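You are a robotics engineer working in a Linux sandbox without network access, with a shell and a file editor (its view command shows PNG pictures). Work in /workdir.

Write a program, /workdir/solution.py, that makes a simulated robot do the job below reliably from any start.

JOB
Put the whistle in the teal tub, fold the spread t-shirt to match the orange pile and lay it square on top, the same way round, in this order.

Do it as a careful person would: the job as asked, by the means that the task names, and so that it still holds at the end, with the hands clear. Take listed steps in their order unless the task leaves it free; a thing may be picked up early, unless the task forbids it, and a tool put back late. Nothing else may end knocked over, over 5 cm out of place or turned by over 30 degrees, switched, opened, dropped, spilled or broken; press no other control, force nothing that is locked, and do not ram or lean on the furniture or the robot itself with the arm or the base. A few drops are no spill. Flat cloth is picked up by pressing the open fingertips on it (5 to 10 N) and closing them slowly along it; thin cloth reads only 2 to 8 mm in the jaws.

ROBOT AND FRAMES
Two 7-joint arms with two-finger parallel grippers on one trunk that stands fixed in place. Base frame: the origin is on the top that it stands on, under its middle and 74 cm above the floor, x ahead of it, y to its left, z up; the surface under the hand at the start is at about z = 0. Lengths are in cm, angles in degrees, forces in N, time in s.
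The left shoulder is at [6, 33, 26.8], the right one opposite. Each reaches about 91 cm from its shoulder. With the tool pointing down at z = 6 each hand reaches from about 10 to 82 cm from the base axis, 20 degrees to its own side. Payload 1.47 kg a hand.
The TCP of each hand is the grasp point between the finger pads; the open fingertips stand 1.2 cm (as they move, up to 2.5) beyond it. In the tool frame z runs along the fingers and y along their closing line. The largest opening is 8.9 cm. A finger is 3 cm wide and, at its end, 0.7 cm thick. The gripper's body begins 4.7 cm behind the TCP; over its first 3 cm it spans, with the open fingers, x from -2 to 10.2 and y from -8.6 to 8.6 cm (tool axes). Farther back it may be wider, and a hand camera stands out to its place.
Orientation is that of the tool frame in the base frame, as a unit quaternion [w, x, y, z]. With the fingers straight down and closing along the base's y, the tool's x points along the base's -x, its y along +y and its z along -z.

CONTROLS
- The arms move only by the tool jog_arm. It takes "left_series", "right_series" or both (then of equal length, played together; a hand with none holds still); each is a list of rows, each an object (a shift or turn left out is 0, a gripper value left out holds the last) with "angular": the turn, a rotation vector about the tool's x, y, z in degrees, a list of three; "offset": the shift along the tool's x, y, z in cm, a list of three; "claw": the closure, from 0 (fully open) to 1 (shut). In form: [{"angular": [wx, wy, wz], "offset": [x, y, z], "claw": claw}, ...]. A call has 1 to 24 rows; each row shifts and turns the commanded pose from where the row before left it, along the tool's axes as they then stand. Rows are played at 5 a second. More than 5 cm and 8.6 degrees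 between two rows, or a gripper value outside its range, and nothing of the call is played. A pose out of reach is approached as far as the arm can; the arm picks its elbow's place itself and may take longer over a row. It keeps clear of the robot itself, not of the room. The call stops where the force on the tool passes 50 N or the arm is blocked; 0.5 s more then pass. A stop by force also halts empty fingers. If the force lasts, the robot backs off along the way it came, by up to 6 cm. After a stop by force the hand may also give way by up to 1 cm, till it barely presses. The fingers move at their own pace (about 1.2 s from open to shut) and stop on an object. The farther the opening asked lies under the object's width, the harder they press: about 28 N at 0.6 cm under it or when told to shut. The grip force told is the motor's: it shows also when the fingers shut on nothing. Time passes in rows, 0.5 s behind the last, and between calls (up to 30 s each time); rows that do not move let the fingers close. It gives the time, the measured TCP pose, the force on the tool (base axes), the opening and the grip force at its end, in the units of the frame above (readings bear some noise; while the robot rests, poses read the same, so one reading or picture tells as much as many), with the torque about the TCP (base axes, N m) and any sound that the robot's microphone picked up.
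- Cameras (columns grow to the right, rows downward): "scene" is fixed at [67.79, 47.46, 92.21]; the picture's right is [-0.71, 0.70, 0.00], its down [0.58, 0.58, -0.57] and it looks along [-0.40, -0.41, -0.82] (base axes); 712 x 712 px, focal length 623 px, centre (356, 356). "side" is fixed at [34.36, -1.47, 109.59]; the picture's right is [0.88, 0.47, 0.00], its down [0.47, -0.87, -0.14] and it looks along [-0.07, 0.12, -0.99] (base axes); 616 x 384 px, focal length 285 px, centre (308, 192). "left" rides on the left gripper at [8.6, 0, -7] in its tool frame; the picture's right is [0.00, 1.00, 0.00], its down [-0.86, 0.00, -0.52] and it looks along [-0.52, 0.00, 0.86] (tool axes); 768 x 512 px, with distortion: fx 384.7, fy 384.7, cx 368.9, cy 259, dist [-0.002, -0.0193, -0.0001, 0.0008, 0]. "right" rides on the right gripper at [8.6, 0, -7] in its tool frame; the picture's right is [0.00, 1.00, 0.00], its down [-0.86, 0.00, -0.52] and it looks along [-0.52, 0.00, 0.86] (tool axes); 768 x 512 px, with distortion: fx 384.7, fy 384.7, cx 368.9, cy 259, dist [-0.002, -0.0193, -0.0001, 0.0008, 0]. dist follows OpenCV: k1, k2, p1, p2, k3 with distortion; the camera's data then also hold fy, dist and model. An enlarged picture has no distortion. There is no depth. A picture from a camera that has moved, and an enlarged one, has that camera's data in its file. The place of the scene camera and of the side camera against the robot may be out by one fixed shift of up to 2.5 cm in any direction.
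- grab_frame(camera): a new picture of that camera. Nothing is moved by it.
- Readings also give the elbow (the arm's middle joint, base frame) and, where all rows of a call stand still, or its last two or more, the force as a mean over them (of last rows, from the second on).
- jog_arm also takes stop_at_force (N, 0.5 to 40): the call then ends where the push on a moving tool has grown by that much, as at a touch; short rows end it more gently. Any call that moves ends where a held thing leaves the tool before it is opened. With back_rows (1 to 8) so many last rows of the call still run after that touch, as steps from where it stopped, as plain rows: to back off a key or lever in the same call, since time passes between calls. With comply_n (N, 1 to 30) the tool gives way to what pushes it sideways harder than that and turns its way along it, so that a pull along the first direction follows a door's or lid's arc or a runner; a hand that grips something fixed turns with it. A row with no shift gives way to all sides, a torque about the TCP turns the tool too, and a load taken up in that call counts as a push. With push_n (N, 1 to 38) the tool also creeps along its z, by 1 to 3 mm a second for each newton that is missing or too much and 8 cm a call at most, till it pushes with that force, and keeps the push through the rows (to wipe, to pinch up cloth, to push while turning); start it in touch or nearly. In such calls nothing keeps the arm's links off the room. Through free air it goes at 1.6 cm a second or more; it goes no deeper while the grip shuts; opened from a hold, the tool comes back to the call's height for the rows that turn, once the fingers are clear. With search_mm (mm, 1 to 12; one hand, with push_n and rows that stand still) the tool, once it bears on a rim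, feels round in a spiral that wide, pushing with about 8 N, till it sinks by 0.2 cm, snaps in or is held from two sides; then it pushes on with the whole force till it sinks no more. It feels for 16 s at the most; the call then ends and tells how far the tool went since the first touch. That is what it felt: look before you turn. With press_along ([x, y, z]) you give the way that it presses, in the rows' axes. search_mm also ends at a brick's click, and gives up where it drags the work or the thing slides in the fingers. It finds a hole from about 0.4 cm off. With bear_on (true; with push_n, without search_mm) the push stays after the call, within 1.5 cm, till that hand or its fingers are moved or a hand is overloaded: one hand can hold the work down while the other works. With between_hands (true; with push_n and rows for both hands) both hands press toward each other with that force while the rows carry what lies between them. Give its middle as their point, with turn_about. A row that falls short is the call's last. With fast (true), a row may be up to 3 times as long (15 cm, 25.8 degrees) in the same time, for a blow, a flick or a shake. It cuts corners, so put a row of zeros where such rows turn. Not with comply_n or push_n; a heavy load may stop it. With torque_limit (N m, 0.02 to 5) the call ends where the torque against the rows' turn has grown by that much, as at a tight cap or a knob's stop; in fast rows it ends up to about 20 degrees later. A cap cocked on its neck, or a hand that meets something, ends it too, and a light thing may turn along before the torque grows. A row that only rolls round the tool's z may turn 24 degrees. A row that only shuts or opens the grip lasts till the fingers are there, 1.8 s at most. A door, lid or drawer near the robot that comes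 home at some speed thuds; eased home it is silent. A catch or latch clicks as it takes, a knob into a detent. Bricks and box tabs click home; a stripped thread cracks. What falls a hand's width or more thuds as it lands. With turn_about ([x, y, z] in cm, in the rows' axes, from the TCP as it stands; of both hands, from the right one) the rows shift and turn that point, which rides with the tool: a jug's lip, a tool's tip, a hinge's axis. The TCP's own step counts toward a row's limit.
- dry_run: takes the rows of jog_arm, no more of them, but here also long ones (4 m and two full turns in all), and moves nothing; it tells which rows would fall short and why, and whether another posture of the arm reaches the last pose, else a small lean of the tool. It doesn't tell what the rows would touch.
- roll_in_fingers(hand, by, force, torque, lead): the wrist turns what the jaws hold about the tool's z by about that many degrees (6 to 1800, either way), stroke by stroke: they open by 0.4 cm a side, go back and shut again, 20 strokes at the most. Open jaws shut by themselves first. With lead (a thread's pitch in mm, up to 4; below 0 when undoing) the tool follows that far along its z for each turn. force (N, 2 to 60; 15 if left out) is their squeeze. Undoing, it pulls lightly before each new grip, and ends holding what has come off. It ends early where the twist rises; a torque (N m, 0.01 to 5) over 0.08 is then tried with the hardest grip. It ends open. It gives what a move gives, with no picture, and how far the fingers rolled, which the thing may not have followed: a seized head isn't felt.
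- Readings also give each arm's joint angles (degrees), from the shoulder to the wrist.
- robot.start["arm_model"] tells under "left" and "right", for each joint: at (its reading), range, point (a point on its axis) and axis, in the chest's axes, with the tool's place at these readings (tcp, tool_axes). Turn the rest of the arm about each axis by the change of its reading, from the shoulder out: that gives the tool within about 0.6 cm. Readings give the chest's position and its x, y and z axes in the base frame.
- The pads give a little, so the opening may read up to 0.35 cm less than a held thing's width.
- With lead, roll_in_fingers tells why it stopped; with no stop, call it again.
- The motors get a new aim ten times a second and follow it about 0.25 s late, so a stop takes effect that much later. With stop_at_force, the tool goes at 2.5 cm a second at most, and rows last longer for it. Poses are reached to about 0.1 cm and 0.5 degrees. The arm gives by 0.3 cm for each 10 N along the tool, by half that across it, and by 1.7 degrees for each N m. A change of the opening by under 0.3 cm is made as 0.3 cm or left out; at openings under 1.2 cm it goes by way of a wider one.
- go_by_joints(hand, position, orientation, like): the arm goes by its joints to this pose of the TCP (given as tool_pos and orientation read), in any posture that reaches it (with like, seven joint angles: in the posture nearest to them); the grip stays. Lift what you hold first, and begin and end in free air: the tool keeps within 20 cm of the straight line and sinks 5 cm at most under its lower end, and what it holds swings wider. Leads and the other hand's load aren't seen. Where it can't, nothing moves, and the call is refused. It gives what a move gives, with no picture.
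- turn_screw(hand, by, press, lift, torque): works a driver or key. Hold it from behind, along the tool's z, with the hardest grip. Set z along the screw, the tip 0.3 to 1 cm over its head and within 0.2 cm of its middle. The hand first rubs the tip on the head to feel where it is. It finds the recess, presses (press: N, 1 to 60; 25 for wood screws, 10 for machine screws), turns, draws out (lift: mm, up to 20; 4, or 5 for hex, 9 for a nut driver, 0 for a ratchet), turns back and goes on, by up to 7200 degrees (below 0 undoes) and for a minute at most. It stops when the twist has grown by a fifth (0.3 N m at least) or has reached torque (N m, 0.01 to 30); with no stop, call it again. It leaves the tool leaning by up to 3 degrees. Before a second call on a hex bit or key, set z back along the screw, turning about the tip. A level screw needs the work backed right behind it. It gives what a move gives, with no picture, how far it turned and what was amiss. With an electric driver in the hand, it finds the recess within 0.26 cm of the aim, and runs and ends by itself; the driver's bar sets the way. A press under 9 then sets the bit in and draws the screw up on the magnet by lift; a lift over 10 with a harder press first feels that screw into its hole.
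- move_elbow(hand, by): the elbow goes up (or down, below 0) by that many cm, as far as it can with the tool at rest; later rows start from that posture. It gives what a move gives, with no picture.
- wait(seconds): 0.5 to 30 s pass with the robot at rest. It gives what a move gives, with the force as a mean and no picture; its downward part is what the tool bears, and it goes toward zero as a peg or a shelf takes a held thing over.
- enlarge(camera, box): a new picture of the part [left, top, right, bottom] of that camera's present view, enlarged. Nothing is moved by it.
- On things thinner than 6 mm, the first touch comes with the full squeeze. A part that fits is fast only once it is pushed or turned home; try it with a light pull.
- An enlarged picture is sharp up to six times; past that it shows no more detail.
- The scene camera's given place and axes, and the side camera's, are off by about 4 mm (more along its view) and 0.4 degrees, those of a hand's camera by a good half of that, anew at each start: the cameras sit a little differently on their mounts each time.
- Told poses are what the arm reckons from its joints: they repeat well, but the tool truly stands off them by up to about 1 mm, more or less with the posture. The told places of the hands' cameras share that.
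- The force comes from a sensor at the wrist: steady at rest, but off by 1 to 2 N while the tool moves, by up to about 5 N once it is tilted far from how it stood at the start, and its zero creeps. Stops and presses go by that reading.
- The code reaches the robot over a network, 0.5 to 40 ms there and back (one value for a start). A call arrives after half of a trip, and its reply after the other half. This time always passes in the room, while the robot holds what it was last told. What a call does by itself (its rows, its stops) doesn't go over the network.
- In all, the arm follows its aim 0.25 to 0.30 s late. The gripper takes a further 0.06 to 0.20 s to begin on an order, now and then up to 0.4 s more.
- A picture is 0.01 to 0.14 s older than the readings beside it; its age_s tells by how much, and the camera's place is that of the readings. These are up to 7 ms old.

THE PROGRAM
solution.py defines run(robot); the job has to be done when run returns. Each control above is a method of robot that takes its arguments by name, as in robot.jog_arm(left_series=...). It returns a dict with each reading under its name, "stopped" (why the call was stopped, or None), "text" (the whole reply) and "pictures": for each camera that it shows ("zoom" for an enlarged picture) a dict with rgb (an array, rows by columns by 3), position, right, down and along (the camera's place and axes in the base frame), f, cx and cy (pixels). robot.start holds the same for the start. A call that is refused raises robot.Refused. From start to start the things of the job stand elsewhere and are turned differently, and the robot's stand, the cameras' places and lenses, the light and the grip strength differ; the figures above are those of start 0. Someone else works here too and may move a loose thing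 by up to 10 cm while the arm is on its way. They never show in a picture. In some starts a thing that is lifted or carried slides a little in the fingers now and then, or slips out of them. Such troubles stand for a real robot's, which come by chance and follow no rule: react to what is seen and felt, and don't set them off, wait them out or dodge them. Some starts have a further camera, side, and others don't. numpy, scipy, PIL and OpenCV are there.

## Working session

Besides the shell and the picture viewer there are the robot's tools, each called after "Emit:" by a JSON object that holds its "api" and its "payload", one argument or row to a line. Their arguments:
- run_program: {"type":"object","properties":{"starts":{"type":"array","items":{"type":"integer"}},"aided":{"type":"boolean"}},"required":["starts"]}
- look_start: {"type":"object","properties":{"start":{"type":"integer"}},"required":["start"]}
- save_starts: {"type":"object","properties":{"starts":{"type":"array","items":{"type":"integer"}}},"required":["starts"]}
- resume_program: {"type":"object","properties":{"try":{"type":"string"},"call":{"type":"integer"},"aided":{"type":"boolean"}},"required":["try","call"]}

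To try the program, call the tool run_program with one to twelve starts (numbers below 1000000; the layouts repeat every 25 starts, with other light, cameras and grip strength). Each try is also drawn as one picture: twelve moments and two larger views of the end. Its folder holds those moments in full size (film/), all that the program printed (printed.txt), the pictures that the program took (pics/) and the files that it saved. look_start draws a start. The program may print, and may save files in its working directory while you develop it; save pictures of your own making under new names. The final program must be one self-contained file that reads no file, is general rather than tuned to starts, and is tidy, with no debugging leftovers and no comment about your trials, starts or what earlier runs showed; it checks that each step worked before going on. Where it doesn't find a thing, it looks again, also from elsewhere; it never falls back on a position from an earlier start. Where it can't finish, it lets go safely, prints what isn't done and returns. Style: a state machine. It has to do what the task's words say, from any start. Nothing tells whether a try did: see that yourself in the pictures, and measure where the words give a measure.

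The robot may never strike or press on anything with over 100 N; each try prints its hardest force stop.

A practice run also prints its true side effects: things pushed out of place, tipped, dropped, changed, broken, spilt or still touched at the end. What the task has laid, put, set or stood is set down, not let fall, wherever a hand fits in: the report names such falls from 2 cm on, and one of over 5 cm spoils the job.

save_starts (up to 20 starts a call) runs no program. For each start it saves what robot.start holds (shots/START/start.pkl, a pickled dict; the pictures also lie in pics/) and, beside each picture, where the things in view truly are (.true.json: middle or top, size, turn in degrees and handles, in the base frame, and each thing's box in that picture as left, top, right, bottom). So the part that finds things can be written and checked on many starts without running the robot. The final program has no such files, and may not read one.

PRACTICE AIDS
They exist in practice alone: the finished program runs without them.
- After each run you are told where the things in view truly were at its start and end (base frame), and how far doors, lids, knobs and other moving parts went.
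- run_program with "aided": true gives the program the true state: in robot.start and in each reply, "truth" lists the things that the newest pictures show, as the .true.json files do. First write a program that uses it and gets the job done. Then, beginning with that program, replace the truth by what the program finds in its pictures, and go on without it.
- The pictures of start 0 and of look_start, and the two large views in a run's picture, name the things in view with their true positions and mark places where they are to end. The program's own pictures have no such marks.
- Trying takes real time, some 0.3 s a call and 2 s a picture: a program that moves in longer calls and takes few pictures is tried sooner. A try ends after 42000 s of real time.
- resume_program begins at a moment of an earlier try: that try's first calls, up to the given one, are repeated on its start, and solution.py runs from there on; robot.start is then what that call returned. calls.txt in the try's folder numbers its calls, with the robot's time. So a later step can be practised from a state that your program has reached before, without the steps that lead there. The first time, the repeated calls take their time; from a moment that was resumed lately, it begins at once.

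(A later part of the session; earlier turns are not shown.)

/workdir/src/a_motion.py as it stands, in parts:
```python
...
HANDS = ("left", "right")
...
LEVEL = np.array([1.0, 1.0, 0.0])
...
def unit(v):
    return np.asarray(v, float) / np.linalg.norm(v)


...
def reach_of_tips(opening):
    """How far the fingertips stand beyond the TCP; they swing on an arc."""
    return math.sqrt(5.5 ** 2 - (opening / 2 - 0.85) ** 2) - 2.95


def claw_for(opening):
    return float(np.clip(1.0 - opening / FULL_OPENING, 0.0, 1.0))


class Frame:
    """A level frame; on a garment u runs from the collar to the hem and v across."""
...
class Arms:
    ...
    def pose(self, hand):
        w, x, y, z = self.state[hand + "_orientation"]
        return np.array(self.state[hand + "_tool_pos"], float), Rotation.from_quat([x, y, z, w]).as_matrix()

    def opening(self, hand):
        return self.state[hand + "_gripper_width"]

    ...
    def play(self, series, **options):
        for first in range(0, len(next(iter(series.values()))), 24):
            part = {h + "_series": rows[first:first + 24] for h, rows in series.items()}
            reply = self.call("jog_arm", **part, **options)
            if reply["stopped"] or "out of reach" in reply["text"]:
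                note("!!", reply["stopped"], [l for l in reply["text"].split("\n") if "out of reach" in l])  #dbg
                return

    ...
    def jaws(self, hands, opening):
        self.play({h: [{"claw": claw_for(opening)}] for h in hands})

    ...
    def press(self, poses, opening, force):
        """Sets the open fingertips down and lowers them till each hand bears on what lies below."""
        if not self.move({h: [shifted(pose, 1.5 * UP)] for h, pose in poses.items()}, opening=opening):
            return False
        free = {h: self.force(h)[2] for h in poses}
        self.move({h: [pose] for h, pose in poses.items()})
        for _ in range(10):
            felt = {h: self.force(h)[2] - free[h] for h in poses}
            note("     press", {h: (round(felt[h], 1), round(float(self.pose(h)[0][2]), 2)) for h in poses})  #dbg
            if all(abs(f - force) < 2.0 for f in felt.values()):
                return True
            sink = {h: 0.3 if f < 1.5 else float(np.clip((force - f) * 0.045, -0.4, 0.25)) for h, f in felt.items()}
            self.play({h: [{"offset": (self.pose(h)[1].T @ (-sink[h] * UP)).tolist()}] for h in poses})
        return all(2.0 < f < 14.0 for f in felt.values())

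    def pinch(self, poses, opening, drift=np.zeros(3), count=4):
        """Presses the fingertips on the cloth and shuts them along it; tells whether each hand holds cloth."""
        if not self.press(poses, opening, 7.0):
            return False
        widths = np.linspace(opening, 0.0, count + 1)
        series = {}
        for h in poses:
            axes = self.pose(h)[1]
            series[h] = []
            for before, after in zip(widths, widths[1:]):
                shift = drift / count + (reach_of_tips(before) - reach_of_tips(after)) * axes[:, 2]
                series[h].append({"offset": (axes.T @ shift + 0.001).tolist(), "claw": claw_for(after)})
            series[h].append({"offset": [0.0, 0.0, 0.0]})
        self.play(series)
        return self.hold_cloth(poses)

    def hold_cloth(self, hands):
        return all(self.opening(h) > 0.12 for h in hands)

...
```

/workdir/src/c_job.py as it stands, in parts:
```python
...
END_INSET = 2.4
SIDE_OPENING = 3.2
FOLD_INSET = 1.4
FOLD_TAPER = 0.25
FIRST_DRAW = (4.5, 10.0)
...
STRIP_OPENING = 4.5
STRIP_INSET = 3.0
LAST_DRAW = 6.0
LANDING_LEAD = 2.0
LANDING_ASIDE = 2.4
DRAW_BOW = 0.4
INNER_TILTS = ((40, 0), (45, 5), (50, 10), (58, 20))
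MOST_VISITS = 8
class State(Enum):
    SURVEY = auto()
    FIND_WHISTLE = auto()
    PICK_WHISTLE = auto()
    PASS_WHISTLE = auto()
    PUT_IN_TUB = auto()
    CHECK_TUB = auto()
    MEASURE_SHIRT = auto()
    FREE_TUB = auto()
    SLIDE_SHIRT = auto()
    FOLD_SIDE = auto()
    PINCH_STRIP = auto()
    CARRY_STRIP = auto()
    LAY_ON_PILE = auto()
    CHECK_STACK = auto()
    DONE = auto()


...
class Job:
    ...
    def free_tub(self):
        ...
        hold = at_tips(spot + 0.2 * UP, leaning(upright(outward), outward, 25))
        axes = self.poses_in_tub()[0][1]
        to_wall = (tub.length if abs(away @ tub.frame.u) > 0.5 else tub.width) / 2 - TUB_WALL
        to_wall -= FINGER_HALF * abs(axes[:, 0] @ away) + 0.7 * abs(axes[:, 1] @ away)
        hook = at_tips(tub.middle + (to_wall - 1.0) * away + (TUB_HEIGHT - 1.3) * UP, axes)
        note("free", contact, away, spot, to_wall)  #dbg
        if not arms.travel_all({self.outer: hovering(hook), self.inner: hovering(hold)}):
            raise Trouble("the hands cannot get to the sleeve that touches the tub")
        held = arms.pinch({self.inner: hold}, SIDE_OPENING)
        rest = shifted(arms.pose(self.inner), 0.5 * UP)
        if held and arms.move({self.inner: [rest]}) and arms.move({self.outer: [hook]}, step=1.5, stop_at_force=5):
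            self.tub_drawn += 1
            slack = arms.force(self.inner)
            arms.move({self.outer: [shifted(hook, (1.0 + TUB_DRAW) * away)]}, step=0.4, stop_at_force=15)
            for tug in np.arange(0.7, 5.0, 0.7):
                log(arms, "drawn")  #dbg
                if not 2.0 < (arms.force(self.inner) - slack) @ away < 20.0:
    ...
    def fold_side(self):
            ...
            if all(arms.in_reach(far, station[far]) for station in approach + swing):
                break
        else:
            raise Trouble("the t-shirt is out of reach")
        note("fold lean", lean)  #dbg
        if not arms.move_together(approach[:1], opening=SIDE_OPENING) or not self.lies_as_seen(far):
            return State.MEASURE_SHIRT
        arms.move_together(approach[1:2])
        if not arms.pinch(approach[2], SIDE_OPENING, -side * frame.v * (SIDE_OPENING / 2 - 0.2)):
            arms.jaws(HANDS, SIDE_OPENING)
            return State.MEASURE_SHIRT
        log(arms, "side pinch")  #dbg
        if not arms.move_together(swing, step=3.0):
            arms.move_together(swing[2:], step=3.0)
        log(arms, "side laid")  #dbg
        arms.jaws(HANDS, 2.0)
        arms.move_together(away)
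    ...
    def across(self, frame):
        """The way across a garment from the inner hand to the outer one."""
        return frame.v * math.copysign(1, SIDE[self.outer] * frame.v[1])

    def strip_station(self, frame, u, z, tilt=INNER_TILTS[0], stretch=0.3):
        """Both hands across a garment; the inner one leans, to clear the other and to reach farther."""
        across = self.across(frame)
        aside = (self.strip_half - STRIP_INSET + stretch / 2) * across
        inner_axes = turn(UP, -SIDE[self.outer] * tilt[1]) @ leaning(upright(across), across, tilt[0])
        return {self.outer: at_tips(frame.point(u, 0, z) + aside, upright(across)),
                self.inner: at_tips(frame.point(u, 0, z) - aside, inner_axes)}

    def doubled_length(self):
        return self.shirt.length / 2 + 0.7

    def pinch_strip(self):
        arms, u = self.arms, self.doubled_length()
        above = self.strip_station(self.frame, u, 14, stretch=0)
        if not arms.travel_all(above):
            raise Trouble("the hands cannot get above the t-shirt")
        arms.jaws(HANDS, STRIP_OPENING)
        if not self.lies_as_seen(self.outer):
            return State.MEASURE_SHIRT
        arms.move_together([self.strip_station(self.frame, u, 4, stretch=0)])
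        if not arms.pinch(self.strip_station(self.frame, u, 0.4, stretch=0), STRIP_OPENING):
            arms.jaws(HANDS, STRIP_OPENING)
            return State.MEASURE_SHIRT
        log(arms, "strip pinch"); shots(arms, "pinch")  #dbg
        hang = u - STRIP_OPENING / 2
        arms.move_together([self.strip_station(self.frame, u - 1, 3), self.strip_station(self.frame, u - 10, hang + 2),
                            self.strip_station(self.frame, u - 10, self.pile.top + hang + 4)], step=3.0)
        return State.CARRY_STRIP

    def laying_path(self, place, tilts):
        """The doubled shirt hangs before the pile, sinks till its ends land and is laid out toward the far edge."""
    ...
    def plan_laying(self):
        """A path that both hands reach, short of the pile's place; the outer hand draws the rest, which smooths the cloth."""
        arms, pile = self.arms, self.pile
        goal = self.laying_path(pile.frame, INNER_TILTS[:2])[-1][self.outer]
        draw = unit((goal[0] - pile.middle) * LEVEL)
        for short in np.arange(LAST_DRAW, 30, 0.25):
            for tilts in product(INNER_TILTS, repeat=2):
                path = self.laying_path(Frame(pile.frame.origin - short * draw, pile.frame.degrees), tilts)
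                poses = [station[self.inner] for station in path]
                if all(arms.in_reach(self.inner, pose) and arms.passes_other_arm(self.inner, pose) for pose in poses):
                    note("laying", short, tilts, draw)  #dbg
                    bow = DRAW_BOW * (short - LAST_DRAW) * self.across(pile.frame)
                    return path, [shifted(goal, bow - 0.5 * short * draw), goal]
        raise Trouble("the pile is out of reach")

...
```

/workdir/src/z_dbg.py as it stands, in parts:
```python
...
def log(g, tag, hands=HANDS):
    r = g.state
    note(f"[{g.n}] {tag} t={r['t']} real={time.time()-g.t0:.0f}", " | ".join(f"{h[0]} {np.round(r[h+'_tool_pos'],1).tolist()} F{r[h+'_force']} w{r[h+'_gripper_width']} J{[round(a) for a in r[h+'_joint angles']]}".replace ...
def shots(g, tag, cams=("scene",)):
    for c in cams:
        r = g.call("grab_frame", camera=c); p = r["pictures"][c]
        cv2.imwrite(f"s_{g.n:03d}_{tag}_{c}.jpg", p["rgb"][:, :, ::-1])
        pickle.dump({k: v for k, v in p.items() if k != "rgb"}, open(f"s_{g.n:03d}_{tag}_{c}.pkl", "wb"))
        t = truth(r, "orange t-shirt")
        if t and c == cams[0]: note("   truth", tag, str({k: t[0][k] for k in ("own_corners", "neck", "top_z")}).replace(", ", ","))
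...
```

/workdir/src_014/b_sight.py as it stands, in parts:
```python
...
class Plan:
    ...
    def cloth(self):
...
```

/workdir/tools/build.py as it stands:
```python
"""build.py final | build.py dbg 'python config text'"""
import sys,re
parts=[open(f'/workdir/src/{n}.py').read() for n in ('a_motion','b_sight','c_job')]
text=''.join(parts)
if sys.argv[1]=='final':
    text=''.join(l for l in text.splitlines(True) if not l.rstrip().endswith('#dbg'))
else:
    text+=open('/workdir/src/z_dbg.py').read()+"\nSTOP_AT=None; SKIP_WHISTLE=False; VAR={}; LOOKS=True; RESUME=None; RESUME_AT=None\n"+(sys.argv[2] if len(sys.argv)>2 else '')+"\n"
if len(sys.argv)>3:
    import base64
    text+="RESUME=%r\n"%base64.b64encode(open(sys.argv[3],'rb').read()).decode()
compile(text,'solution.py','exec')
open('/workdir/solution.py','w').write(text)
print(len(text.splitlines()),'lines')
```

View /workdir/view/j.png

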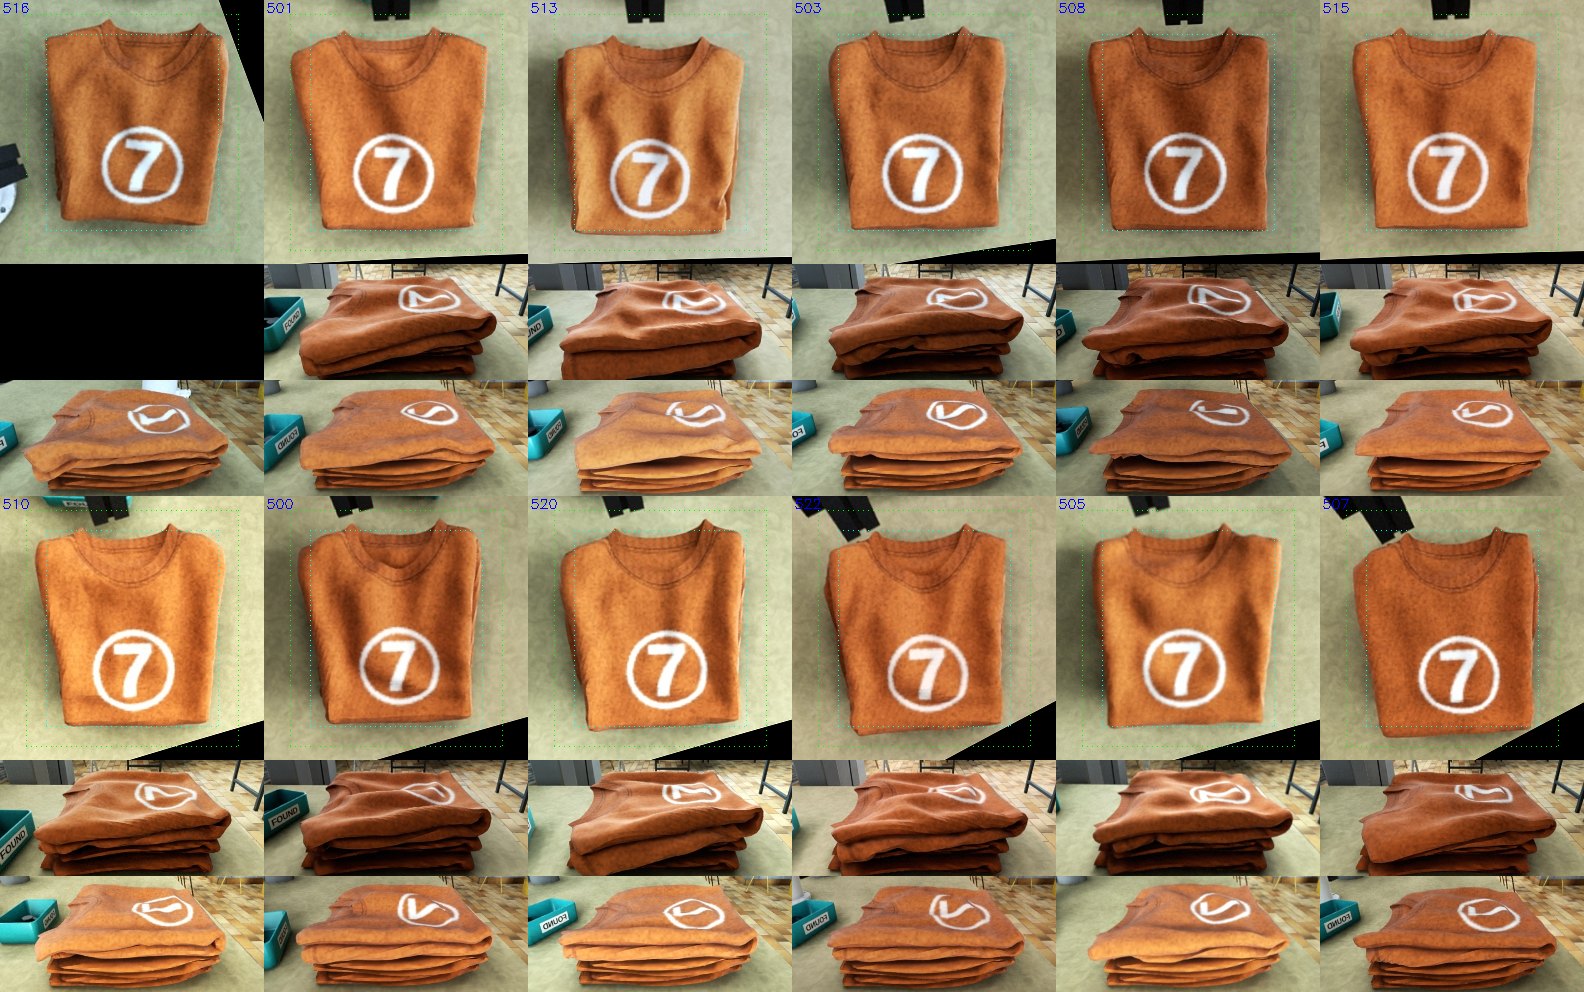

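```bash
cd /workdir && cat tools/tab.py; python3 tools/tab.py 010 011 013 014 015 2>&1 | cut -c1-120; for s in 501 510 500 508 505 516; do echo == $s; grep -B7 "strip pinch" runs/015_start$s/log.txt | grep -E "press|strip" | sed 's/np.float64//g' | cut -c1-200; done
```

```text
import sys,glob,re,numpy as np
for d in sum([sorted(glob.glob(f'/workdir/runs/{r}_*start*')) for r in sys.argv[1:]],[]):
    try: L=open(d+'/log.txt').read().split('\n')
    except: continue
    f=[l for l in L if l.startswith('folded')]; st=[l for l in L if l.startswith('stack')]; sp=[l for l in L if 'strip pinch' in l]; la=[l for l in L if l.startswith('laying')]
    if not st: continue
    a,b=eval(f[-1][f[-1].index('[['):]); n=min(len(a),len(b)); w=np.abs(a[:n])+np.abs(b[:n])
    s=[float(x) for x in st[-1].split()[1:]]
    print(d[-12:], 'first','+' if a[0]>0 else '-', 'w',w[[0,n//2,-1]].round(1), 'jaws',re.findall(r' w([\d.]+)',sp[-1]), 'short',la[-1].split()[1], 'len',round(s[1]+s[2],1),'in',-s[3],'out',s[4],'sum',round(s[4]-s[3],1), [l for l in L if l.startswith('layout')])
010_start103 first + w [21.  20.4 20.2] jaws ['0.71', '0.67'] short 0.0 len 1.1 in 2.54 out -0.43 sum 2.1 []
010_start109 first - w [19.9 20.1 20. ] jaws ['0.68', '0.65'] short 0.0 len 2.1 in 1.83 out 1.35 sum 3.2 []
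010_start115 first + w [19.5 20.6 18.9] jaws ['0.66', '0.66'] short 0.0 len 0.8 in 1.63 out -0.21 sum 1.4 []
010_start117 first - w [21.1 20.6 20.3] jaws ['0.76', '0.61'] short 7.0 len 1.5 in 2.33 out 0.3 sum 2.6 []
010_start120 first - w [20.1 20.2 20.6] jaws ['0.68', '0.64'] short 0.0 len 1.2 in 1.36 out 1.43 sum 2.8 []
010_start222 first - w [20.9 20.5 21.2] jaws ['0.73', '0.64'] short 7.0 len 2.6 in 2.04 out -0.5 sum 1.5 []
011_start203 first + w [18.2 19.1 19.5] jaws ['0.84', '0.72'] short 0.0 len 1.5 in 0.9 out -0.16 sum 0.7 []
011_start209 first - w [17.9 19.3 19.1] jaws ['0.81', '0.52'] short 0.0 len 2.2 in -0.05 out 1.38 sum 1.3 []
011_start215 first + w [18.8 19.7 20.8] jaws ['0.77', '0.63'] short 0.0 len 1.1 in 1.34 out 0.91 sum 2.2 []
011_start217 first - w [18.6 19.  19.4] jaws ['0.73', '0.68'] short 7.5 len 1.4 in 1.35 out 0.86 sum 2.2 []
011_start220 first - w [18.6 19.2 19.6] jaws ['0.77', '0.72'] short 0.0 len 0.7 in 0.62 out 1.13 sum 1.8 []
011_start322 first - w [18.7 19.7 20. ] jaws ['0.77', '0.43'] short 7.25 len 1.9 in 0.9 out 0.47 sum 1.4 []
013_start300 first - w [18.5 19.1 19.7] jaws ['0.75', '0.6'] short 0.0 len 1.0 in 0.33 out 0.85 sum 1.2 []
013_start302 first - w [18.4 18.8 19.3] jaws ['0.76', '0.48'] short 0.0 len 1.1 in 1.09 out 0.38 sum 1.5 []
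013_start304 first - w [18.8 19.4 20. ] jaws ['0.72', '0.72'] short 0.0 len 1.1 in 0.86 out 1.67 sum 2.5 []
013_start305 first - w [18.5 19.2 19.6] jaws ['0.77', '0.59'] short 0.0 len 0.9 in -0.37 out 0.32 sum -0.0 []
013_start306 first + w [19.4 20.  21. ] jaws ['0.76', '0.56'] short 0.0 len 1.1 in 2.39 out 0.68 sum 3.1 []
013_start307 first - w [19.  19.8 20.2] jaws ['0.81', '0.64'] short 7.0 len 2.1 in 1.31 out 0.02 sum 1.3 []
013_start308 first + w [19.3 19.5 20.1] jaws ['0.7', '0.63'] short 0.0 len 1.0 in 0.39 out 0.61 sum 1.0 []
013_start309 first - w [19.5 19.5 19.5] jaws ['0.75', '0.6'] short 0.0 len 1.7 in 1.8 out 1.15 sum 3.0 []
013_start310 first + w [18.3 19.7 19.5] jaws ['0.72', '0.65'] short 0.0 len 1.4 in 1.58 out -0.0 sum 1.6 []
013_start311 first - w [19.3 19.8 20.3] jaws ['0.76', '0.76'] short 0.0 len 0.9 in 0.86 out 1.5 sum 2.4 []
014_start401 first + w [18.3 19.2 19.5] jaws ['0.75', '0.73'] short 0.0 len 1.4 in 1.67 out -0.35 sum 1.3 ["layout 1 {'L
014_start406 first + w [19.4 19.3 19.4] jaws ['0.72', '0.65'] short 0.0 len 1.4 in 2.31 out -0.18 sum 2.1 ["layout 6 {'L
014_start409 first - w [19.1 18.8 18.7] jaws ['0.77', '0.65'] short 0.0 len 1.6 in 0.3 out 0.19 sum 0.5 ["layout 9 {'LAN
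014_start412 first - w [18.3 18.5 18.7] jaws ['0.85', '0.67'] short 0.0 len 1.9 in -0.61 out 1.5 sum 0.9 ["layout 12 {'L
014_start413 first + w [17.9 18.9 18.7] jaws ['0.76', '0.64'] short 0.0 len 1.8 in 1.16 out -0.14 sum 1.0 ["layout 13 {'
014_start414 first + w [19.1 19.1 19.3] jaws ['0.71', '0.65'] short 6.0 len 1.4 in 1.4 out -0.03 sum 1.4 ["layout 14 {'L
014_start416 first - w [18.8 18.7 20.1] jaws ['0.63', '0.67'] short 18.25 len 2.5 in 1.9 out -1.22 sum 0.7 ['layout 16 {
014_start418 first - w [18.4 19.  19.1] jaws ['0.72', '0.64'] short 7.5 len 1.5 in 1.53 out 0.11 sum 1.6 ["layout 18 {'L
014_start419 first + w [17.7 18.6 18.7] jaws ['0.7', '0.62'] short 6.0 len 1.6 in 1.95 out 0.16 sum 2.1 ["layout 19 {'LE
014_start421 first - w [18.4 18.8 18.8] jaws ['0.72', '0.64'] short 7.75 len 1.1 in 1.13 out 1.55 sum 2.7 ["layout 21 {'
014_start423 first - w [18.  18.5 18.9] jaws ['0.75', '0.68'] short 7.5 len 1.9 in 1.45 out 0.27 sum 1.7 ["layout 23 {'L
014_start424 first - w [18.6 18.9 19.5] jaws ['0.73', '0.55'] short 7.75 len 1.4 in 0.84 out 0.13 sum 1.0 ["layout 24 {'
015_start500 first - w [17.9 18.4 19. ] jaws ['0.75', '0.6'] short 6.0 len 1.5 in 1.49 out 0.03 sum 1.5 []
015_start501 first + w [18.3 18.9 19. ] jaws ['0.72', '0.47'] short 6.0 len 1.3 in 2.61 out 0.42 sum 3.0 []
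015_start503 first + w [18.4 18.6 18.8] jaws ['0.72', '0.64'] short 6.0 len 1.4 in 1.29 out -0.47 sum 0.8 []
015_start505 first - w [19.  19.4 19.7] jaws ['0.72', '0.69'] short 6.0 len 1.6 in 1.09 out 0.93 sum 2.0 []
015_start507 first - w [18.4 19.4 20.3] jaws ['0.68', '0.65'] short 7.5 len 2.1 in 1.65 out -0.01 sum 1.6 []
015_start508 first + w [19.2 19.4 19.6] jaws ['0.79', '0.68'] short 6.0 len 0.8 in 1.53 out -0.85 sum 0.7 []
015_start510 first + w [17.9 18.3 18.5] jaws ['0.64', '0.44'] short 6.0 len 1.2 in 1.77 out 0.65 sum 2.4 []
015_start513 first + w [19.5 17.3 18.9] jaws ['0.68', '0.65'] short 6.0 len 0.6 in 1.83 out -1.02 sum 0.8 []
015_start515 first + w [18.8 19.1 19.1] jaws ['0.76', '0.68'] short 6.0 len 1.2 in 1.71 out -0.34 sum 1.4 []
015_start516 first - w [18.1 18.6 19.5] jaws ['0.67', '0.71'] short 17.75 len 1.7 in 0.05 out 1.18 sum 1.2 []
015_start520 first - w [17.6 19.2 19.7] jaws ['0.73', '0.73'] short 6.0 len 2.6 in 1.93 out 0.17 sum 2.1 []
015_start522 first - w [18.3 19.2 20.2] jaws ['0.77', '0.65'] short 7.5 len 2.2 in 1.56 out -0.45 sum 1.1 []
== 501
     press {'left': ((1.9), 2.96), 'right': ((0.3), 3.35)}
     press {'left': ((4.0), 2.85), 'right': ((3.6), 3.17)}
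     press {'left': ((6.5), 2.8), 'right': ((4.8), 3.15)}
     press {'left': ((6.4), 2.8), 'right': ((6.6), 3.12)}
[77] strip pinch t=113.0 real=2654 l [37.8,6.3,3.0] F[0.2,-0.5,6.1] w0.72 J[36,12,4,141,-1,28,133] | r [38.4,-6.9,3.2] F[-0.7,0.0,7.2] w0.47 J[76,18,-50,144,90,49,-143]
== 510
     press {'left': ((2.3), 3.04), 'right': ((0.0), 3.31)}
     press {'left': ((4.0), 2.83), 'right': ((4.8), 3.15)}
     press {'left': ((5.4), 2.8), 'right': ((5.8), 3.14)}
[77] strip pinch t=116.2 real=2686 l [34.9,6.3,3.0] F[0.2,-0.4,6.1] w0.64 J[32,9,10,145,-4,26,136] | r [35.0,-6.4,3.2] F[-0.9,0.9,6.2] w0.44 J[82,12,-51,150,96,42,-144]
== 500
     press {'left': ((1.6), 2.86), 'right': ((0.6), 3.34)}
     press {'left': ((4.6), 2.75), 'right': ((3.7), 3.17)}
     press {'left': ((6.1), 2.73), 'right': ((8.0), 3.12)}
[76] strip pinch t=106.2 real=2347 l [33.8,1.6,2.9] F[-1.1,-0.2,6.3] w0.75 J[27,13,20,140,-10,28,155] | r [35.8,-11.1,3.2] F[-1.6,-0.2,7.7] w0.6 J[63,11,-43,150,80,48,-148]
== 508
     press {'left': ((0.8), 2.96), 'right': ((-0.1), 3.28)}
     press {'left': ((4.8), 2.81), 'right': ((3.7), 3.13)}
     press {'left': ((6.1), 2.79), 'right': ((6.7), 3.09)}
[76] strip pinch t=103.7 real=2226 l [32.4,6.4,2.9] F[0.5,-0.5,5.9] w0.79 J[23,6,22,149,-6,24,144] | r [33.5,-7.4,3.2] F[-1.4,-0.3,8.1] w0.68 J[77,10,-47,152,91,42,-146]
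== 505
     press {'left': ((1.0), 2.96), 'right': ((0.4), 3.32)}
     press {'left': ((4.1), 2.82), 'right': ((4.1), 3.11)}
     press {'left': ((6.4), 2.78), 'right': ((6.2), 3.08)}
[76] strip pinch t=110.4 real=2604 l [32.4,3.9,3.0] F[-0.9,0.0,8.3] w0.72 J[25,9,22,145,-7,26,147] | r [33.4,-9.9,3.2] F[-1.2,1.0,5.7] w0.69 J[50,5,-24,155,86,39,-147]
== 516
     press {'right': ((1.6), 2.97), 'left': ((0.5), 3.29)}
     press {'right': ((4.3), 2.88), 'left': ((3.5), 3.13)}
     press {'right': ((6.4), 2.84), 'left': ((5.8), 3.1)}
[87] strip pinch t=123.4 real=2659 l [34.2,6.9,3.2] F[-0.8,0.5,7.7] w0.67 J[86,10,-53,153,101,39,-145] | r [35.1,-6.2,3.0] F[0.9,0.7,5.4] w0.71 J[32,9,10,145,-4,26,132]
```

```bash
cd /workdir && python3 - <<'E'
import glob,re,numpy as np
rows=[]
for d in sorted(glob.glob('runs/01[0134 5]_start*')):
    try: L=open(d+'/log.txt').read().split('\n')
    except: continue
    k=[i for i,l in enumerate(L) if 'strip pinch' in l]
    if not k: continue
    k=k[-1]; pr=[l for l in L[:k] if 'press' in l][-1].replace('np.float64','')
    pr=eval(pr[pr.index('{'):]); inner='left' if d.endswith('16') and int(d[-3:])%25==16 else 'right'
    parts=L[k].split('|'); i=0 if inner=='left' else 1
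    w=float(re.findall(r' w([\d.]+)',parts[i])[0]); F=eval(re.findall(r'F(\[.*?\])',parts[i])[0]); P=eval(re.findall(r' [lr] (\[.*?\])',' '+parts[i])[0])
    f=[l for l in L if l.startswith('folded')]; a,b=eval(f[-1][f[-1].index('[['):])
    rows.append((w,pr[inner][0],pr[inner][1],F,P,'+' if a[0]>0 else '-',a[len(a)//2],b[len(b)//2],d[-12:]))
for r in sorted(rows): print(*r)
E
```

```text
0.43 5.6 3.1 [1.0, -0.7, 6.3] [36.2, -7.2, 3.2] - -9.9 9.8 011_start322
0.44 5.8 3.14 [-0.9, 0.9, 6.2] [35.0, -6.4, 3.2] + 9.1 -9.2 015_start510
0.47 6.6 3.12 [-0.7, 0.0, 7.2] [38.4, -6.9, 3.2] + 9.5 -9.4 015_start501
0.48 5.1 3.14 [-1.7, 0.1, 7.9] [36.5, -9.8, 3.2] - -9.5 9.3 013_start302
0.52 6.1 3.07 [0.7, -0.1, 6.5] [31.0, -7.9, 3.2] - -9.5 9.8 011_start209
0.55 5.4 3.13 [0.0, 0.9, 5.0] [34.7, -6.6, 3.2] - -9.4 9.5 014_start424
0.56 5.9 3.13 [0.4, 0.3, 4.1] [32.4, -8.0, 3.2] + 10.0 -10.0 013_start306
0.59 5.1 3.15 [-1.4, 0.2, 3.6] [33.6, -9.6, 3.3] - -9.7 9.5 013_start305
0.6 5.1 3.14 [0.9, -0.5, 6.6] [32.6, -7.9, 3.2] - -9.8 9.7 013_start309
0.6 5.9 3.11 [-0.2, 0.4, 8.0] [35.7, -9.8, 3.2] - -9.6 9.5 013_start300
0.6 8.0 3.12 [-1.6, -0.2, 7.7] [35.8, -11.1, 3.2] - -9.2 9.2 015_start500
0.61 6.2 3.12 [0.4, -0.4, 4.2] [31.5, -7.9, 3.2] - -10.2 10.4 010_start117
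0.62 8.2 3.1 [-1.2, -0.1, 7.4] [35.1, -4.0, 3.2] + 9.3 -9.3 014_start419
0.63 6.4 3.09 [0.1, -1.1, 6.9] [37.8, -7.6, 3.2] + 9.9 -9.8 011_start215
0.63 6.7 3.11 [-0.8, -0.4, 6.9] [33.8, -7.2, 3.2] + 9.8 -9.7 013_start308
0.63 7.5 3.16 [-2.7, -0.6, 6.9] [34.2, 6.4, 3.2] - -9.5 9.2 014_start416
0.64 5.7 3.04 [-0.6, 0.2, 4.4] [38.8, -9.7, 3.1] - -10.1 10.1 010_start120
0.64 5.7 3.09 [0.0, -0.6, 4.5] [37.1, -7.3, 3.2] + 9.5 -9.4 014_start413
0.64 5.7 3.11 [-1.0, -0.4, 5.0] [38.2, -6.4, 3.2] - -9.6 9.4 014_start418
0.64 6.7 3.09 [-0.5, 0.2, 5.4] [35.6, -7.0, 3.2] - -10.1 9.7 013_start307
0.64 7.7 3.06 [-1.0, 0.4, 7.3] [36.2, -7.3, 3.2] - -10.3 10.2 010_start222
0.64 7.7 3.06 [0.3, 1.4, 5.3] [38.1, -6.7, 3.2] - -9.4 9.4 014_start421
0.64 7.8 3.02 [-1.0, -0.3, 7.4] [34.9, -7.3, 3.2] + 9.3 -9.3 015_start503
0.65 5.1 3.04 [0.7, 0.1, 4.0] [34.8, -7.9, 3.1] + 9.9 -9.8 013_start310
0.65 5.7 3.13 [-0.2, -0.8, 7.4] [34.9, -7.6, 3.2] + 9.6 -9.7 014_start406
0.65 5.8 3.14 [-0.5, -0.1, 6.4] [32.1, -8.8, 3.3] - -9.5 9.3 014_start409
0.65 6.7 3.13 [-0.9, 0.7, 7.7] [37.8, -6.4, 3.2] + 9.0 -8.3 015_start513
0.65 6.8 3.05 [0.4, 0.0, 9.0] [36.4, -7.4, 3.2] - -9.7 9.5 015_start522
0.65 6.9 3.06 [1.3, -0.4, 6.7] [36.1, -7.2, 3.2] - -9.8 9.6 015_start507
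0.65 7.0 3.03 [1.4, -1.5, 7.8] [32.2, -10.3, 3.2] - -9.6 10.5 010_start109
0.65 7.7 3.13 [-0.4, -1.3, 9.3] [34.7, -3.5, 3.2] + 9.7 -9.4 014_start414
0.66 6.2 3.1 [-1.4, 0.0, 4.9] [37.7, -7.9, 3.2] + 10.4 -10.2 010_start115
0.67 5.8 3.1 [-0.8, 0.5, 7.7] [34.2, 6.9, 3.2] - -9.4 9.2 015_start516
0.67 5.9 3.1 [-0.8, 0.1, 5.4] [39.2, -9.6, 3.2] - -9.2 9.3 014_start412
0.67 7.1 3.07 [-1.3, -0.8, 6.6] [34.8, -7.9, 3.2] + 10.2 -10.2 010_start103
0.68 6.6 3.11 [0.9, 0.6, 6.3] [40.4, -6.0, 3.3] - -9.3 9.2 014_start423
0.68 6.7 3.09 [-1.4, -0.3, 8.1] [33.5, -7.4, 3.2] + 9.6 -9.8 015_start508
0.68 8.2 3.01 [-0.7, 0.2, 7.2] [31.3, -6.7, 3.1] - -9.6 9.4 011_start217
0.68 8.2 3.07 [-0.4, -0.9, 7.7] [37.6, -6.9, 3.2] + 9.6 -9.5 015_start515
0.69 6.2 3.08 [-1.2, 1.0, 5.7] [33.4, -9.9, 3.2] - -9.7 9.7 015_start505
0.72 5.2 3.11 [-1.3, -0.5, 8.2] [38.9, -9.0, 3.2] - -9.6 9.6 011_start220
0.72 5.4 3.12 [0.3, -0.5, 7.3] [35.8, -6.9, 3.3] + 9.6 -9.5 011_start203
0.72 8.4 3.03 [-0.5, -0.1, 7.3] [37.1, -9.8, 3.2] - -9.7 9.7 013_start304
0.73 5.7 3.1 [-0.7, 0.3, 8.4] [39.0, -10.1, 3.2] - -9.7 9.5 015_start520
0.73 7.4 3.11 [-0.3, -0.2, 7.4] [38.8, -7.5, 3.2] + 9.6 -9.6 014_start401
0.76 5.9 3.07 [-3.0, -0.2, 6.3] [33.7, -11.1, 3.2] - -9.9 9.9 013_start311
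```

```bash
cd /workdir && cp -r src src_015 && python3 - <<'E'
p='src/c_job.py'; s=open(p).read()
def rep(a,b,n=1):
    global s
    assert s.count(a)>=1,a
    assert n!=1 or s.count(a)==1,(s.count(a),a)
    s=s.replace(a,b)
rep("DRAW_BOW = 0.4\n","GOAL_ASIDE = 0.6\nDRAW_BOW = 0.17\n")
rep("STRIP_INSET = 3.0\n","STRIP_INSET = 3.0\nSTRIP_PRESS = 8.5\nALL_LAYERS = 0.55\n")
rep("    CARRY_STRIP = auto()\n","    PINCH_DEEPER = auto()\n    LIFT_STRIP = auto()\n    CARRY_STRIP = auto()\n")
rep('''        arms, u = self.arms, self.doubled_length()
        above =''','''        arms, u = self.arms, self.doubled_length()
        above =''')
rep('''        if not arms.pinch(self.strip_station(self.frame, u, 0.4, stretch=0), STRIP_OPENING):
            arms.jaws(HANDS, STRIP_OPENING)
            return State.MEASURE_SHIRT
        log(arms, "strip pinch"); shots(arms, "pinch")  #dbg
        hang = u - STRIP_OPENING / 2
''','''        if not arms.pinch(self.strip_station(self.frame, u, 0.4, stretch=0), STRIP_OPENING, STRIP_PRESS):
            arms.jaws(HANDS, STRIP_OPENING)
            return State.MEASURE_SHIRT
        log(arms, "strip pinch")  #dbg
        return State.LIFT_STRIP if min(map(arms.opening, HANDS)) > ALL_LAYERS else State.PINCH_DEEPER

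    def pinch_deeper(self):
        """Jaws that read thin have missed the tucked side: they spread their pinch out and take it again."""
        arms = self.arms
        station = self.strip_station(self.frame, self.doubled_length(), 0.4, stretch=0)
        poses = {h: station[h] for h in HANDS if arms.opening(h) <= ALL_LAYERS}
        shots(arms, "thin", HANDS)  #dbg
        arms.stroke(poses, 0.0, STRIP_OPENING)
        shots(arms, "spread", HANDS)  #dbg
        if arms.pinch(poses, STRIP_OPENING, STRIP_PRESS + 1):
            log(arms, "strip pinch"); shots(arms, "again", HANDS)  #dbg
            return State.LIFT_STRIP
        arms.jaws(HANDS, STRIP_OPENING)
        return State.MEASURE_SHIRT

    def lift_strip(self):
        arms, u = self.arms, self.doubled_length()
        hang = u - STRIP_OPENING / 2
''')
rep('''        goal = self.laying_path(pile.frame, INNER_TILTS[:2])[-1][self.outer]
        draw = unit((goal[0] - pile.middle) * LEVEL)
''','''        across = self.across(pile.frame)
        origin = pile.frame.origin + GOAL_ASIDE * across
        goal = self.laying_path(Frame(origin, pile.frame.degrees), INNER_TILTS[:2])[-1][self.outer]
        draw = unit((goal[0] - GOAL_ASIDE * across - pile.middle) * LEVEL)
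''')
rep("Frame(pile.frame.origin - short * draw, pile.frame.degrees)","Frame(origin - short * draw, pile.frame.degrees)")
rep('''                    bow = DRAW_BOW * (short - LAST_DRAW) * self.across(pile.frame)
''','''                    bow = DRAW_BOW * (short - LAST_DRAW) * across
''')
rep("arms.pinch(approach[2], SIDE_OPENING, -side","arms.pinch(approach[2], SIDE_OPENING, SIDE_PRESS, -side")
rep("arms.pinch({self.inner: hold}, SIDE_OPENING)","arms.pinch({self.inner: hold}, SIDE_OPENING, SIDE_PRESS)")
rep("SIDE_OPENING = 3.2\n","SIDE_OPENING = 3.2\nSIDE_PRESS = 7.0\n")
open(p,'w').write(s)
p='src/a_motion.py'; s=open(p).read()
a=s.index("    def pinch(self"); b=s.index("    def hold_cloth")
s=s[:a]+'''    def stroke(self, hands, start, end, drift=np.zeros(3), count=4):
        """Moves the jaws slowly from one opening to another while the fingertips keep their height."""
        widths = np.linspace(start, end, count + 1)
        series = {}
        for h in hands:
            axes = self.pose(h)[1]
            series[h] = []
            for before, after in zip(widths, widths[1:]):
                shift = drift / count + (reach_of_tips(before) - reach_of_tips(after)) * axes[:, 2]
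                series[h].append({"offset": (axes.T @ shift + 0.001).tolist(), "claw": claw_for(after)})
            series[h].append({"offset": [0.0, 0.0, 0.0]})
        self.play(series)

    def pinch(self, poses, opening, force, drift=np.zeros(3)):
        """Presses the fingertips on the cloth and shuts them along it; tells whether each hand holds cloth."""
        if not self.press(poses, opening, force):
            return False
        self.stroke(poses, opening, 0.0, drift)
        return self.hold_cloth(poses)

'''+s[b:]
rep("if all(abs(f - force) < 2.0 for f in felt.values()):","if all(abs(f - force) < 1.5 for f in felt.values()):")
open(p,'w').write(s)
E
ls runs/015_start501/*.pkl; sed -n 74,80p runs/015_start501/calls.txt; python3 tools/build.py dbg 'RESUME_AT="PINCH_DEEPER"' runs/015_start501/job_*_PINCH_STRIP.pkl
```

```text
runs/015_start501/job_030_MEASURE_SHIRT.pkl
runs/015_start501/job_045_MEASURE_SHIRT.pkl
runs/015_start501/job_061_MEASURE_SHIRT.pkl
runs/015_start501/job_066_PINCH_STRIP.pkl
runs/015_start501/job_079_CARRY_STRIP.pkl
runs/015_start501/job_082_LAY_ON_PILE.pkl
runs/015_start501/job_091_CHECK_STACK.pkl
runs/015_start501/pile.pkl
runs/015_start501/s_078_pinch_scene.pkl
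runs/015_start501/s_081_over_scene.pkl
runs/015_start501/s_084_laid_scene.pkl
runs/015_start501/s_098_top_left.pkl
runs/015_start501/s_100_a_left.pkl
runs/015_start501/s_102_b_left.pkl
74 107.8 s jog_arm
75 108.6 s jog_arm
76 109.4 s jog_arm
77 113.0 s jog_arm
78 113.1 s grab_frame
79 115.9 s jog_arm
80 119.6 s jog_arm
1321 lines
```

Emit:
{"api": "resume_program", "payload": {
  "try": "015_start501",
  "call": 77
}}

```text
start 501: the program ran to its end; ended at 154 s after 37 calls; force stops 0; side effects: none; picture: runs/016_start501/film.png
truly, at the start (base frame, cm): whistle middle [28.8, -39.4, 0.9], turned -95.0 degrees; teal tub top [23.4, 35.2, 0.4], turned 95.0 degrees; orange t-shirt middle [36.6, -8.7, 0.2], its own corners (two of the hem, then the upper outer ends) [[63.7, -25.2, 0.2], [61.3, 11.2, 0.3], [22.1, 17.9, 0.3], [25.8, -36.9, 0.3]], the middle of its top edge [14.2, -10.1, 0.2], 100% lying open; folded orange t-shirt middle [45.5, 35.3, 3.1], turned 91.0 degrees; folded orange t-shirt middle [44.7, 34.8, 1.0], turned 89.0 degrees
truly, at the end (base frame, cm): whistle middle [22.6, 35.2, 1.3], turned 3.0 degrees; teal tub top [23.4, 35.2, 0.4], turned 95.0 degrees; orange t-shirt middle [45.3, 35.7, 5.4], its own corners (two of the hem, then the upper outer ends) [[34.2, 27.5, 5.1], [34.1, 40.7, 4.8], [38.2, 39.8, 6.3], [39.5, 37.2, 5.0]], the middle of its top edge [33.7, 34.7, 4.1], 29% lying open; folded orange t-shirt middle [45.6, 35.3, 3.1], turned 91.0 degrees; folded orange t-shirt middle [44.7, 34.8, 1.0], turned 89.0 degrees; teal tub middle [23.4, 35.2, 2.0], turned 95.0 degrees
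```

```bash
cd /workdir; R=runs/016_start501; sed 's/np.float64//g' $R/log.txt | cut -c1-250; ls $R; python3 tools/judge.py 016 501 && cp view/j.png view/j1.png && python3 tools/judge.py 015 501 && python3 - <<'E'
import cv2,glob,numpy as np
R='/workdir/runs/016_start501/'
a=np.hstack([cv2.imread('view/j.png'),cv2.imread('view/j1.png')])
t=[np.vstack([cv2.resize(cv2.imread(glob.glob(R+f's_*_{k}_{h}.jpg')[0]),(372,248)) for h in('left','right')]) for k in('thin','spread','again')]
cv2.imwrite('view/a.png',np.hstack(t+[a]))
E
```

```text
[0] PINCH_DEEPER t=113.0 real=0 l [37.8,6.3,3.0] F[0.2,-0.5,6.1] w0.72 J[36,12,4,141,-1,28,133] | r [38.4,-6.9,3.2] F[-0.7,0.0,7.2] w0.47 J[76,18,-50,144,90,49,-143]
     press {'right': ((0.4), 3.24)}
     press {'right': ((4.0), 3.12)}
     press {'right': ((7.9), 3.06)}
     press {'right': ((8.6), 3.04)}
[11] strip pinch t=123.4 real=507 l [37.8,6.3,3.0] F[0.3,-0.5,5.9] w0.72 J[36,12,4,141,-1,28,133] | r [38.6,-6.9,3.2] F[1.9,1.0,10.2] w0.47 J[75,18,-49,145,92,48,-144]
[13] LIFT_STRIP t=123.4 real=516 l [37.8,6.3,3.0] F[0.3,-0.5,5.9] w0.72 J[36,12,4,141,-1,28,133] | r [38.6,-6.9,3.2] F[1.9,1.0,10.2] w0.47 J[75,18,-49,145,92,48,-144]
[14] CARRY_STRIP t=126.3 real=625 l [27.6,6.0,32.9] F[0.0,-0.2,0.0] w0.68 J[40,-26,9,125,4,81,140] | r [28.3,-7.5,33.2] F[0.0,0.5,-0.2] w0.47 J[50,-48,-16,149,25,57,-66]
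laying 6.0 ((40, 0), (40, 0)) [0.83, 0.56, 0.0]
follow [0.44, -0.7, 0.0] -0.54 20.79
[17] LAY_ON_PILE t=129.3 real=741 l [25.4,41.7,33.2] F[0.0,-0.7,-0.4] w0.68 J[29,-64,-26,138,-24,102,102] | r [25.6,28.0,33.6] F[-0.1,0.9,-0.5] w0.47 J[64,7,6,107,25,31,-39]
[18] laid t=133.3 real=921 l [50.4,39.2,8.0] F[-0.7,-0.4,1.0] w0.72 J[111,-20,-118,131,-27,42,102] | r [50.5,25.6,8.4] F[-1.0,0.8,1.2] w0.47 J[42,47,10,84,47,27,-82]
[26] CHECK_STACK t=140.2 real=1234 l [55.4,42.6,23.0] F[-0.1,0.3,0.2] w2.2 J[106,-16,-111,109,-16,67,92] | r [50.6,19.2,21.0] F[-0.1,0.2,0.2] w2.16 J[37,28,8,94,43,38,-78]
pile [32.16, 34.76, 0.0] 3.15 25.33 22.32 6.3
stack 3.1 1.05 0.21 -1.13 1.32
calls.txt
film
film.png
follow.jpg
job_014_CARRY_STRIP.pkl
job_017_LAY_ON_PILE.pkl
job_026_CHECK_STACK.pkl
log.txt
pics
pile.pkl
printed.txt
s_001_thin_left.jpg
s_001_thin_left.pkl
s_002_thin_right.jpg
s_002_thin_right.pkl
s_004_spread_left.jpg
s_004_spread_left.pkl
s_005_spread_right.jpg
s_005_spread_right.pkl
s_012_again_left.jpg
s_012_again_left.pkl
s_013_again_right.jpg
s_013_again_right.pkl
s_016_over_scene.jpg
s_016_over_scene.pkl
s_019_laid_scene.jpg
s_019_laid_scene.pkl
s_033_top_left.jpg
s_033_top_left.pkl
s_035_a_left.jpg
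s_035_a_left.pkl
s_037_b_left.jpg
s_037_b_left.pkl
solution.py
```

View /workdir/view/a.png

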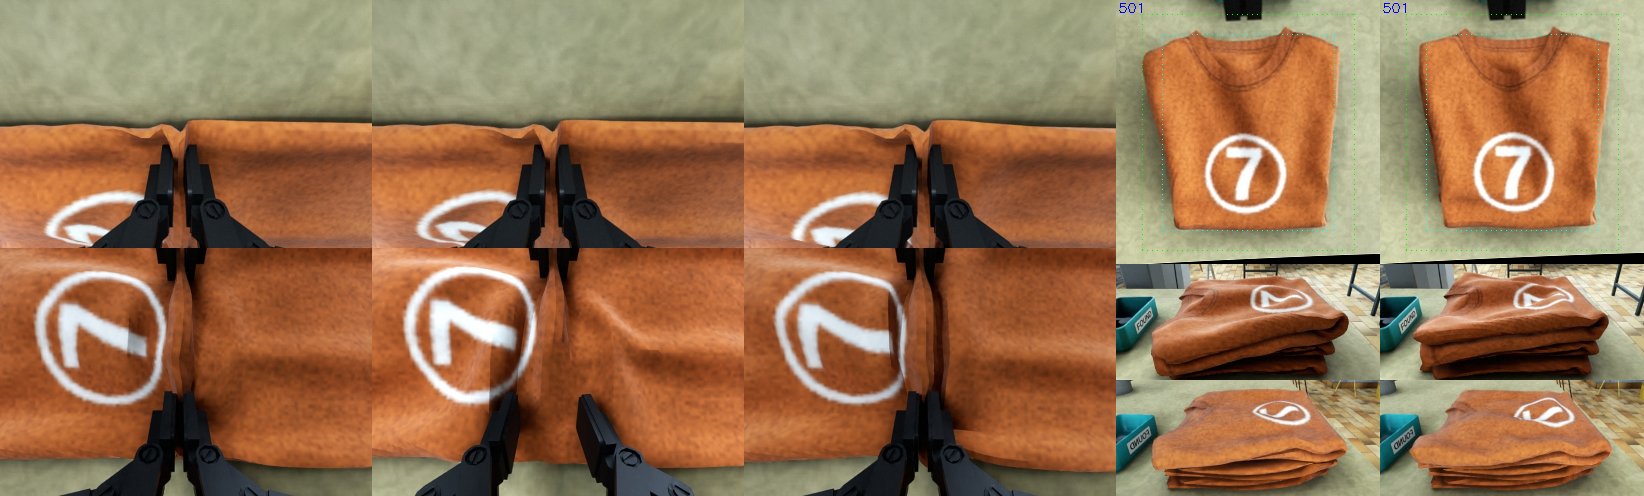

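```bash
cd /workdir && cp src_015/a_motion.py src/a_motion.py && python3 - <<'E'
p='src/c_job.py'; s=open(p).read()
def rep(a,b,n=1):
    global s
    assert s.count(a)>=1,a
    assert n!=1 or s.count(a)==1,(s.count(a),a)
    s=s.replace(a,b)
rep("STRIP_PRESS = 8.5\nALL_LAYERS = 0.55\n",""); rep("SIDE_PRESS = 7.0\n",""); rep("    PINCH_DEEPER = auto()\n","")
a=s.index("        return State.LIFT_STRIP if min("); b=s.index("    def lift_strip")
s=s[:a]+"        return State.LIFT_STRIP\n\n"+s[b:]
rep("STRIP_OPENING, STRIP_PRESS)","STRIP_OPENING)"); rep("SIDE_OPENING, SIDE_PRESS, -side","SIDE_OPENING, -side"); rep("SIDE_OPENING, SIDE_PRESS)","SIDE_OPENING)")
open(p,'w').write(s)
p='src/a_motion.py'; s=open(p).read()
rep("if not self.press(poses, opening, 7.0):","if not self.press(poses, opening, 7.5):")
rep("if all(abs(f - force) < 2.0 for f in felt.values()):","if all(abs(f - force) < 1.5 for f in felt.values()):")
open(p,'w').write(s)
E
for d in runs/0{08,10,11,13,14,15}_start*; do [ -f $d/log.txt ] && echo "$(basename $d) $(grep -oE '^\[[0-9]+\] [A-Z_]{5,}' $d/log.txt | awk '{print $2}' | sed 's/SURVEY/S/;s/FIND_WHISTLE/f/;s/PICK_WHISTLE/p/;s/PASS_WHISTLE/R/;s/PUT_IN_TUB/t/;s/CHECK_TUB/c/;s/MEASURE_SHIRT/m/;s/FOLD_SIDE/F/;s/PINCH_STRIP/P/;s/CARRY_STRIP/C/;s/LAY_ON_PILE/L/;s/CHECK_STACK/K/;s/SLIDE_SHIRT/D/;s/FREE_TUB/U/' | tr -d '\n') $(grep -E 'grasp t|down t' $d/log.txt | grep -oE ' w[0-9.]+' | tr -d '\n')"; done | grep -v " SfptcmFmFmPCLK  w2.1[0-9]* w2.1[0-9]*$"
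```

```text
008_start101 Sfptcm  w2.2 w2.2
008_start112 SfppRfptcm  w2.16 w2.16 w2.16 w2.16
008_start116 Sfptcm  w2.15 w2.15
008_start119 SfpfpRfptcm  w0.0 w2.16 w2.16 w2.16 w2.16
008_start122 SfpRfptcm  w2.16 w2.16 w2.16 w2.16
008_start124 SfpRfptcm  w2.16 w2.16 w2.16 w2.16
010_start103 SfpfptcmFmFmPCLK  w2.16 w2.16
010_start222 SfpRfptcmFmFmPCLK  w2.16 w2.16 w2.16 w2.16
011_start209 SfptcmUcmFmFmPCLK  w2.16 w2.16
011_start215 SfptcmFmFmPCLK  w2.2 w2.17
011_start322 SfpRfptcmFmFmPCLK  w2.21 w2.21 w2.16 w2.16
013_start300 SfptcmFmFmPCLK  w2.21 w2.21
013_start302 SfpRfptcmFmFmPCLK  w2.16 w2.16 w2.16 w2.16
013_start304 SfptcmUcmFmFmPCLK  w2.16 w2.16
013_start306 SfpRfptcmFmFmPCLK  w2.16 w2.16 w2.21 w2.21
013_start307 SfptcmFmFmPCLK  w2.2 w2.15
013_start309 SfptcmUcmUcmFmFmPCLK  w2.16 w2.16
013_start312 SfpRfptcmFmFmP  w2.15 w2.15 w2.15 w2.15
013_start316 Sfptcf  w2.16 w2.16
014_start401 SfptcmFmFmPCLK  w2.21 w2.21
014_start406 SfpRfpptcmDmFmFmPCLK  w2.05 w2.02 w2.16 w2.16
014_start409 SfptcmUcmFmFmPCLK  w2.16 w2.16
014_start412 SfpRfptcmFmFmPCLK  w2.15 w2.15 w2.15 w2.15
014_start416 SfptcmDmFmFmPCLK  w2.16 w2.16
014_start419 SfpRfptcmFmFmPCLK  w2.15 w2.15 w2.15 w2.15
014_start423 SfpttcmFmFmPCLK  w2.16 w2.16 w2.16
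014_start424 SfpRfptcmFmFmPCLK  w2.16 w2.16 w2.16 w2.16
015_start501 SfptcmFmFmPCLK  w2.2 w2.2
015_start503 SfpRfptcmFmFmPCLK  w2.15 w2.15 w2.15 w2.15
015_start507 SfptcmFmFmPCLK  w2.21 w2.16
015_start513 SfpRfptcmFmFmPCLK  w2.17 w2.17 w2.17 w2.17
015_start515 SfpRfptcmFmFmPCLK  w2.16 w2.16 w2.16 w2.16
015_start516 SfptcmDmFmFmPCLK  w2.16 w2.16
015_start522 SfpRfptcmFmFmPCLK  w2.16 w2.16 w2.16 w2.16
```

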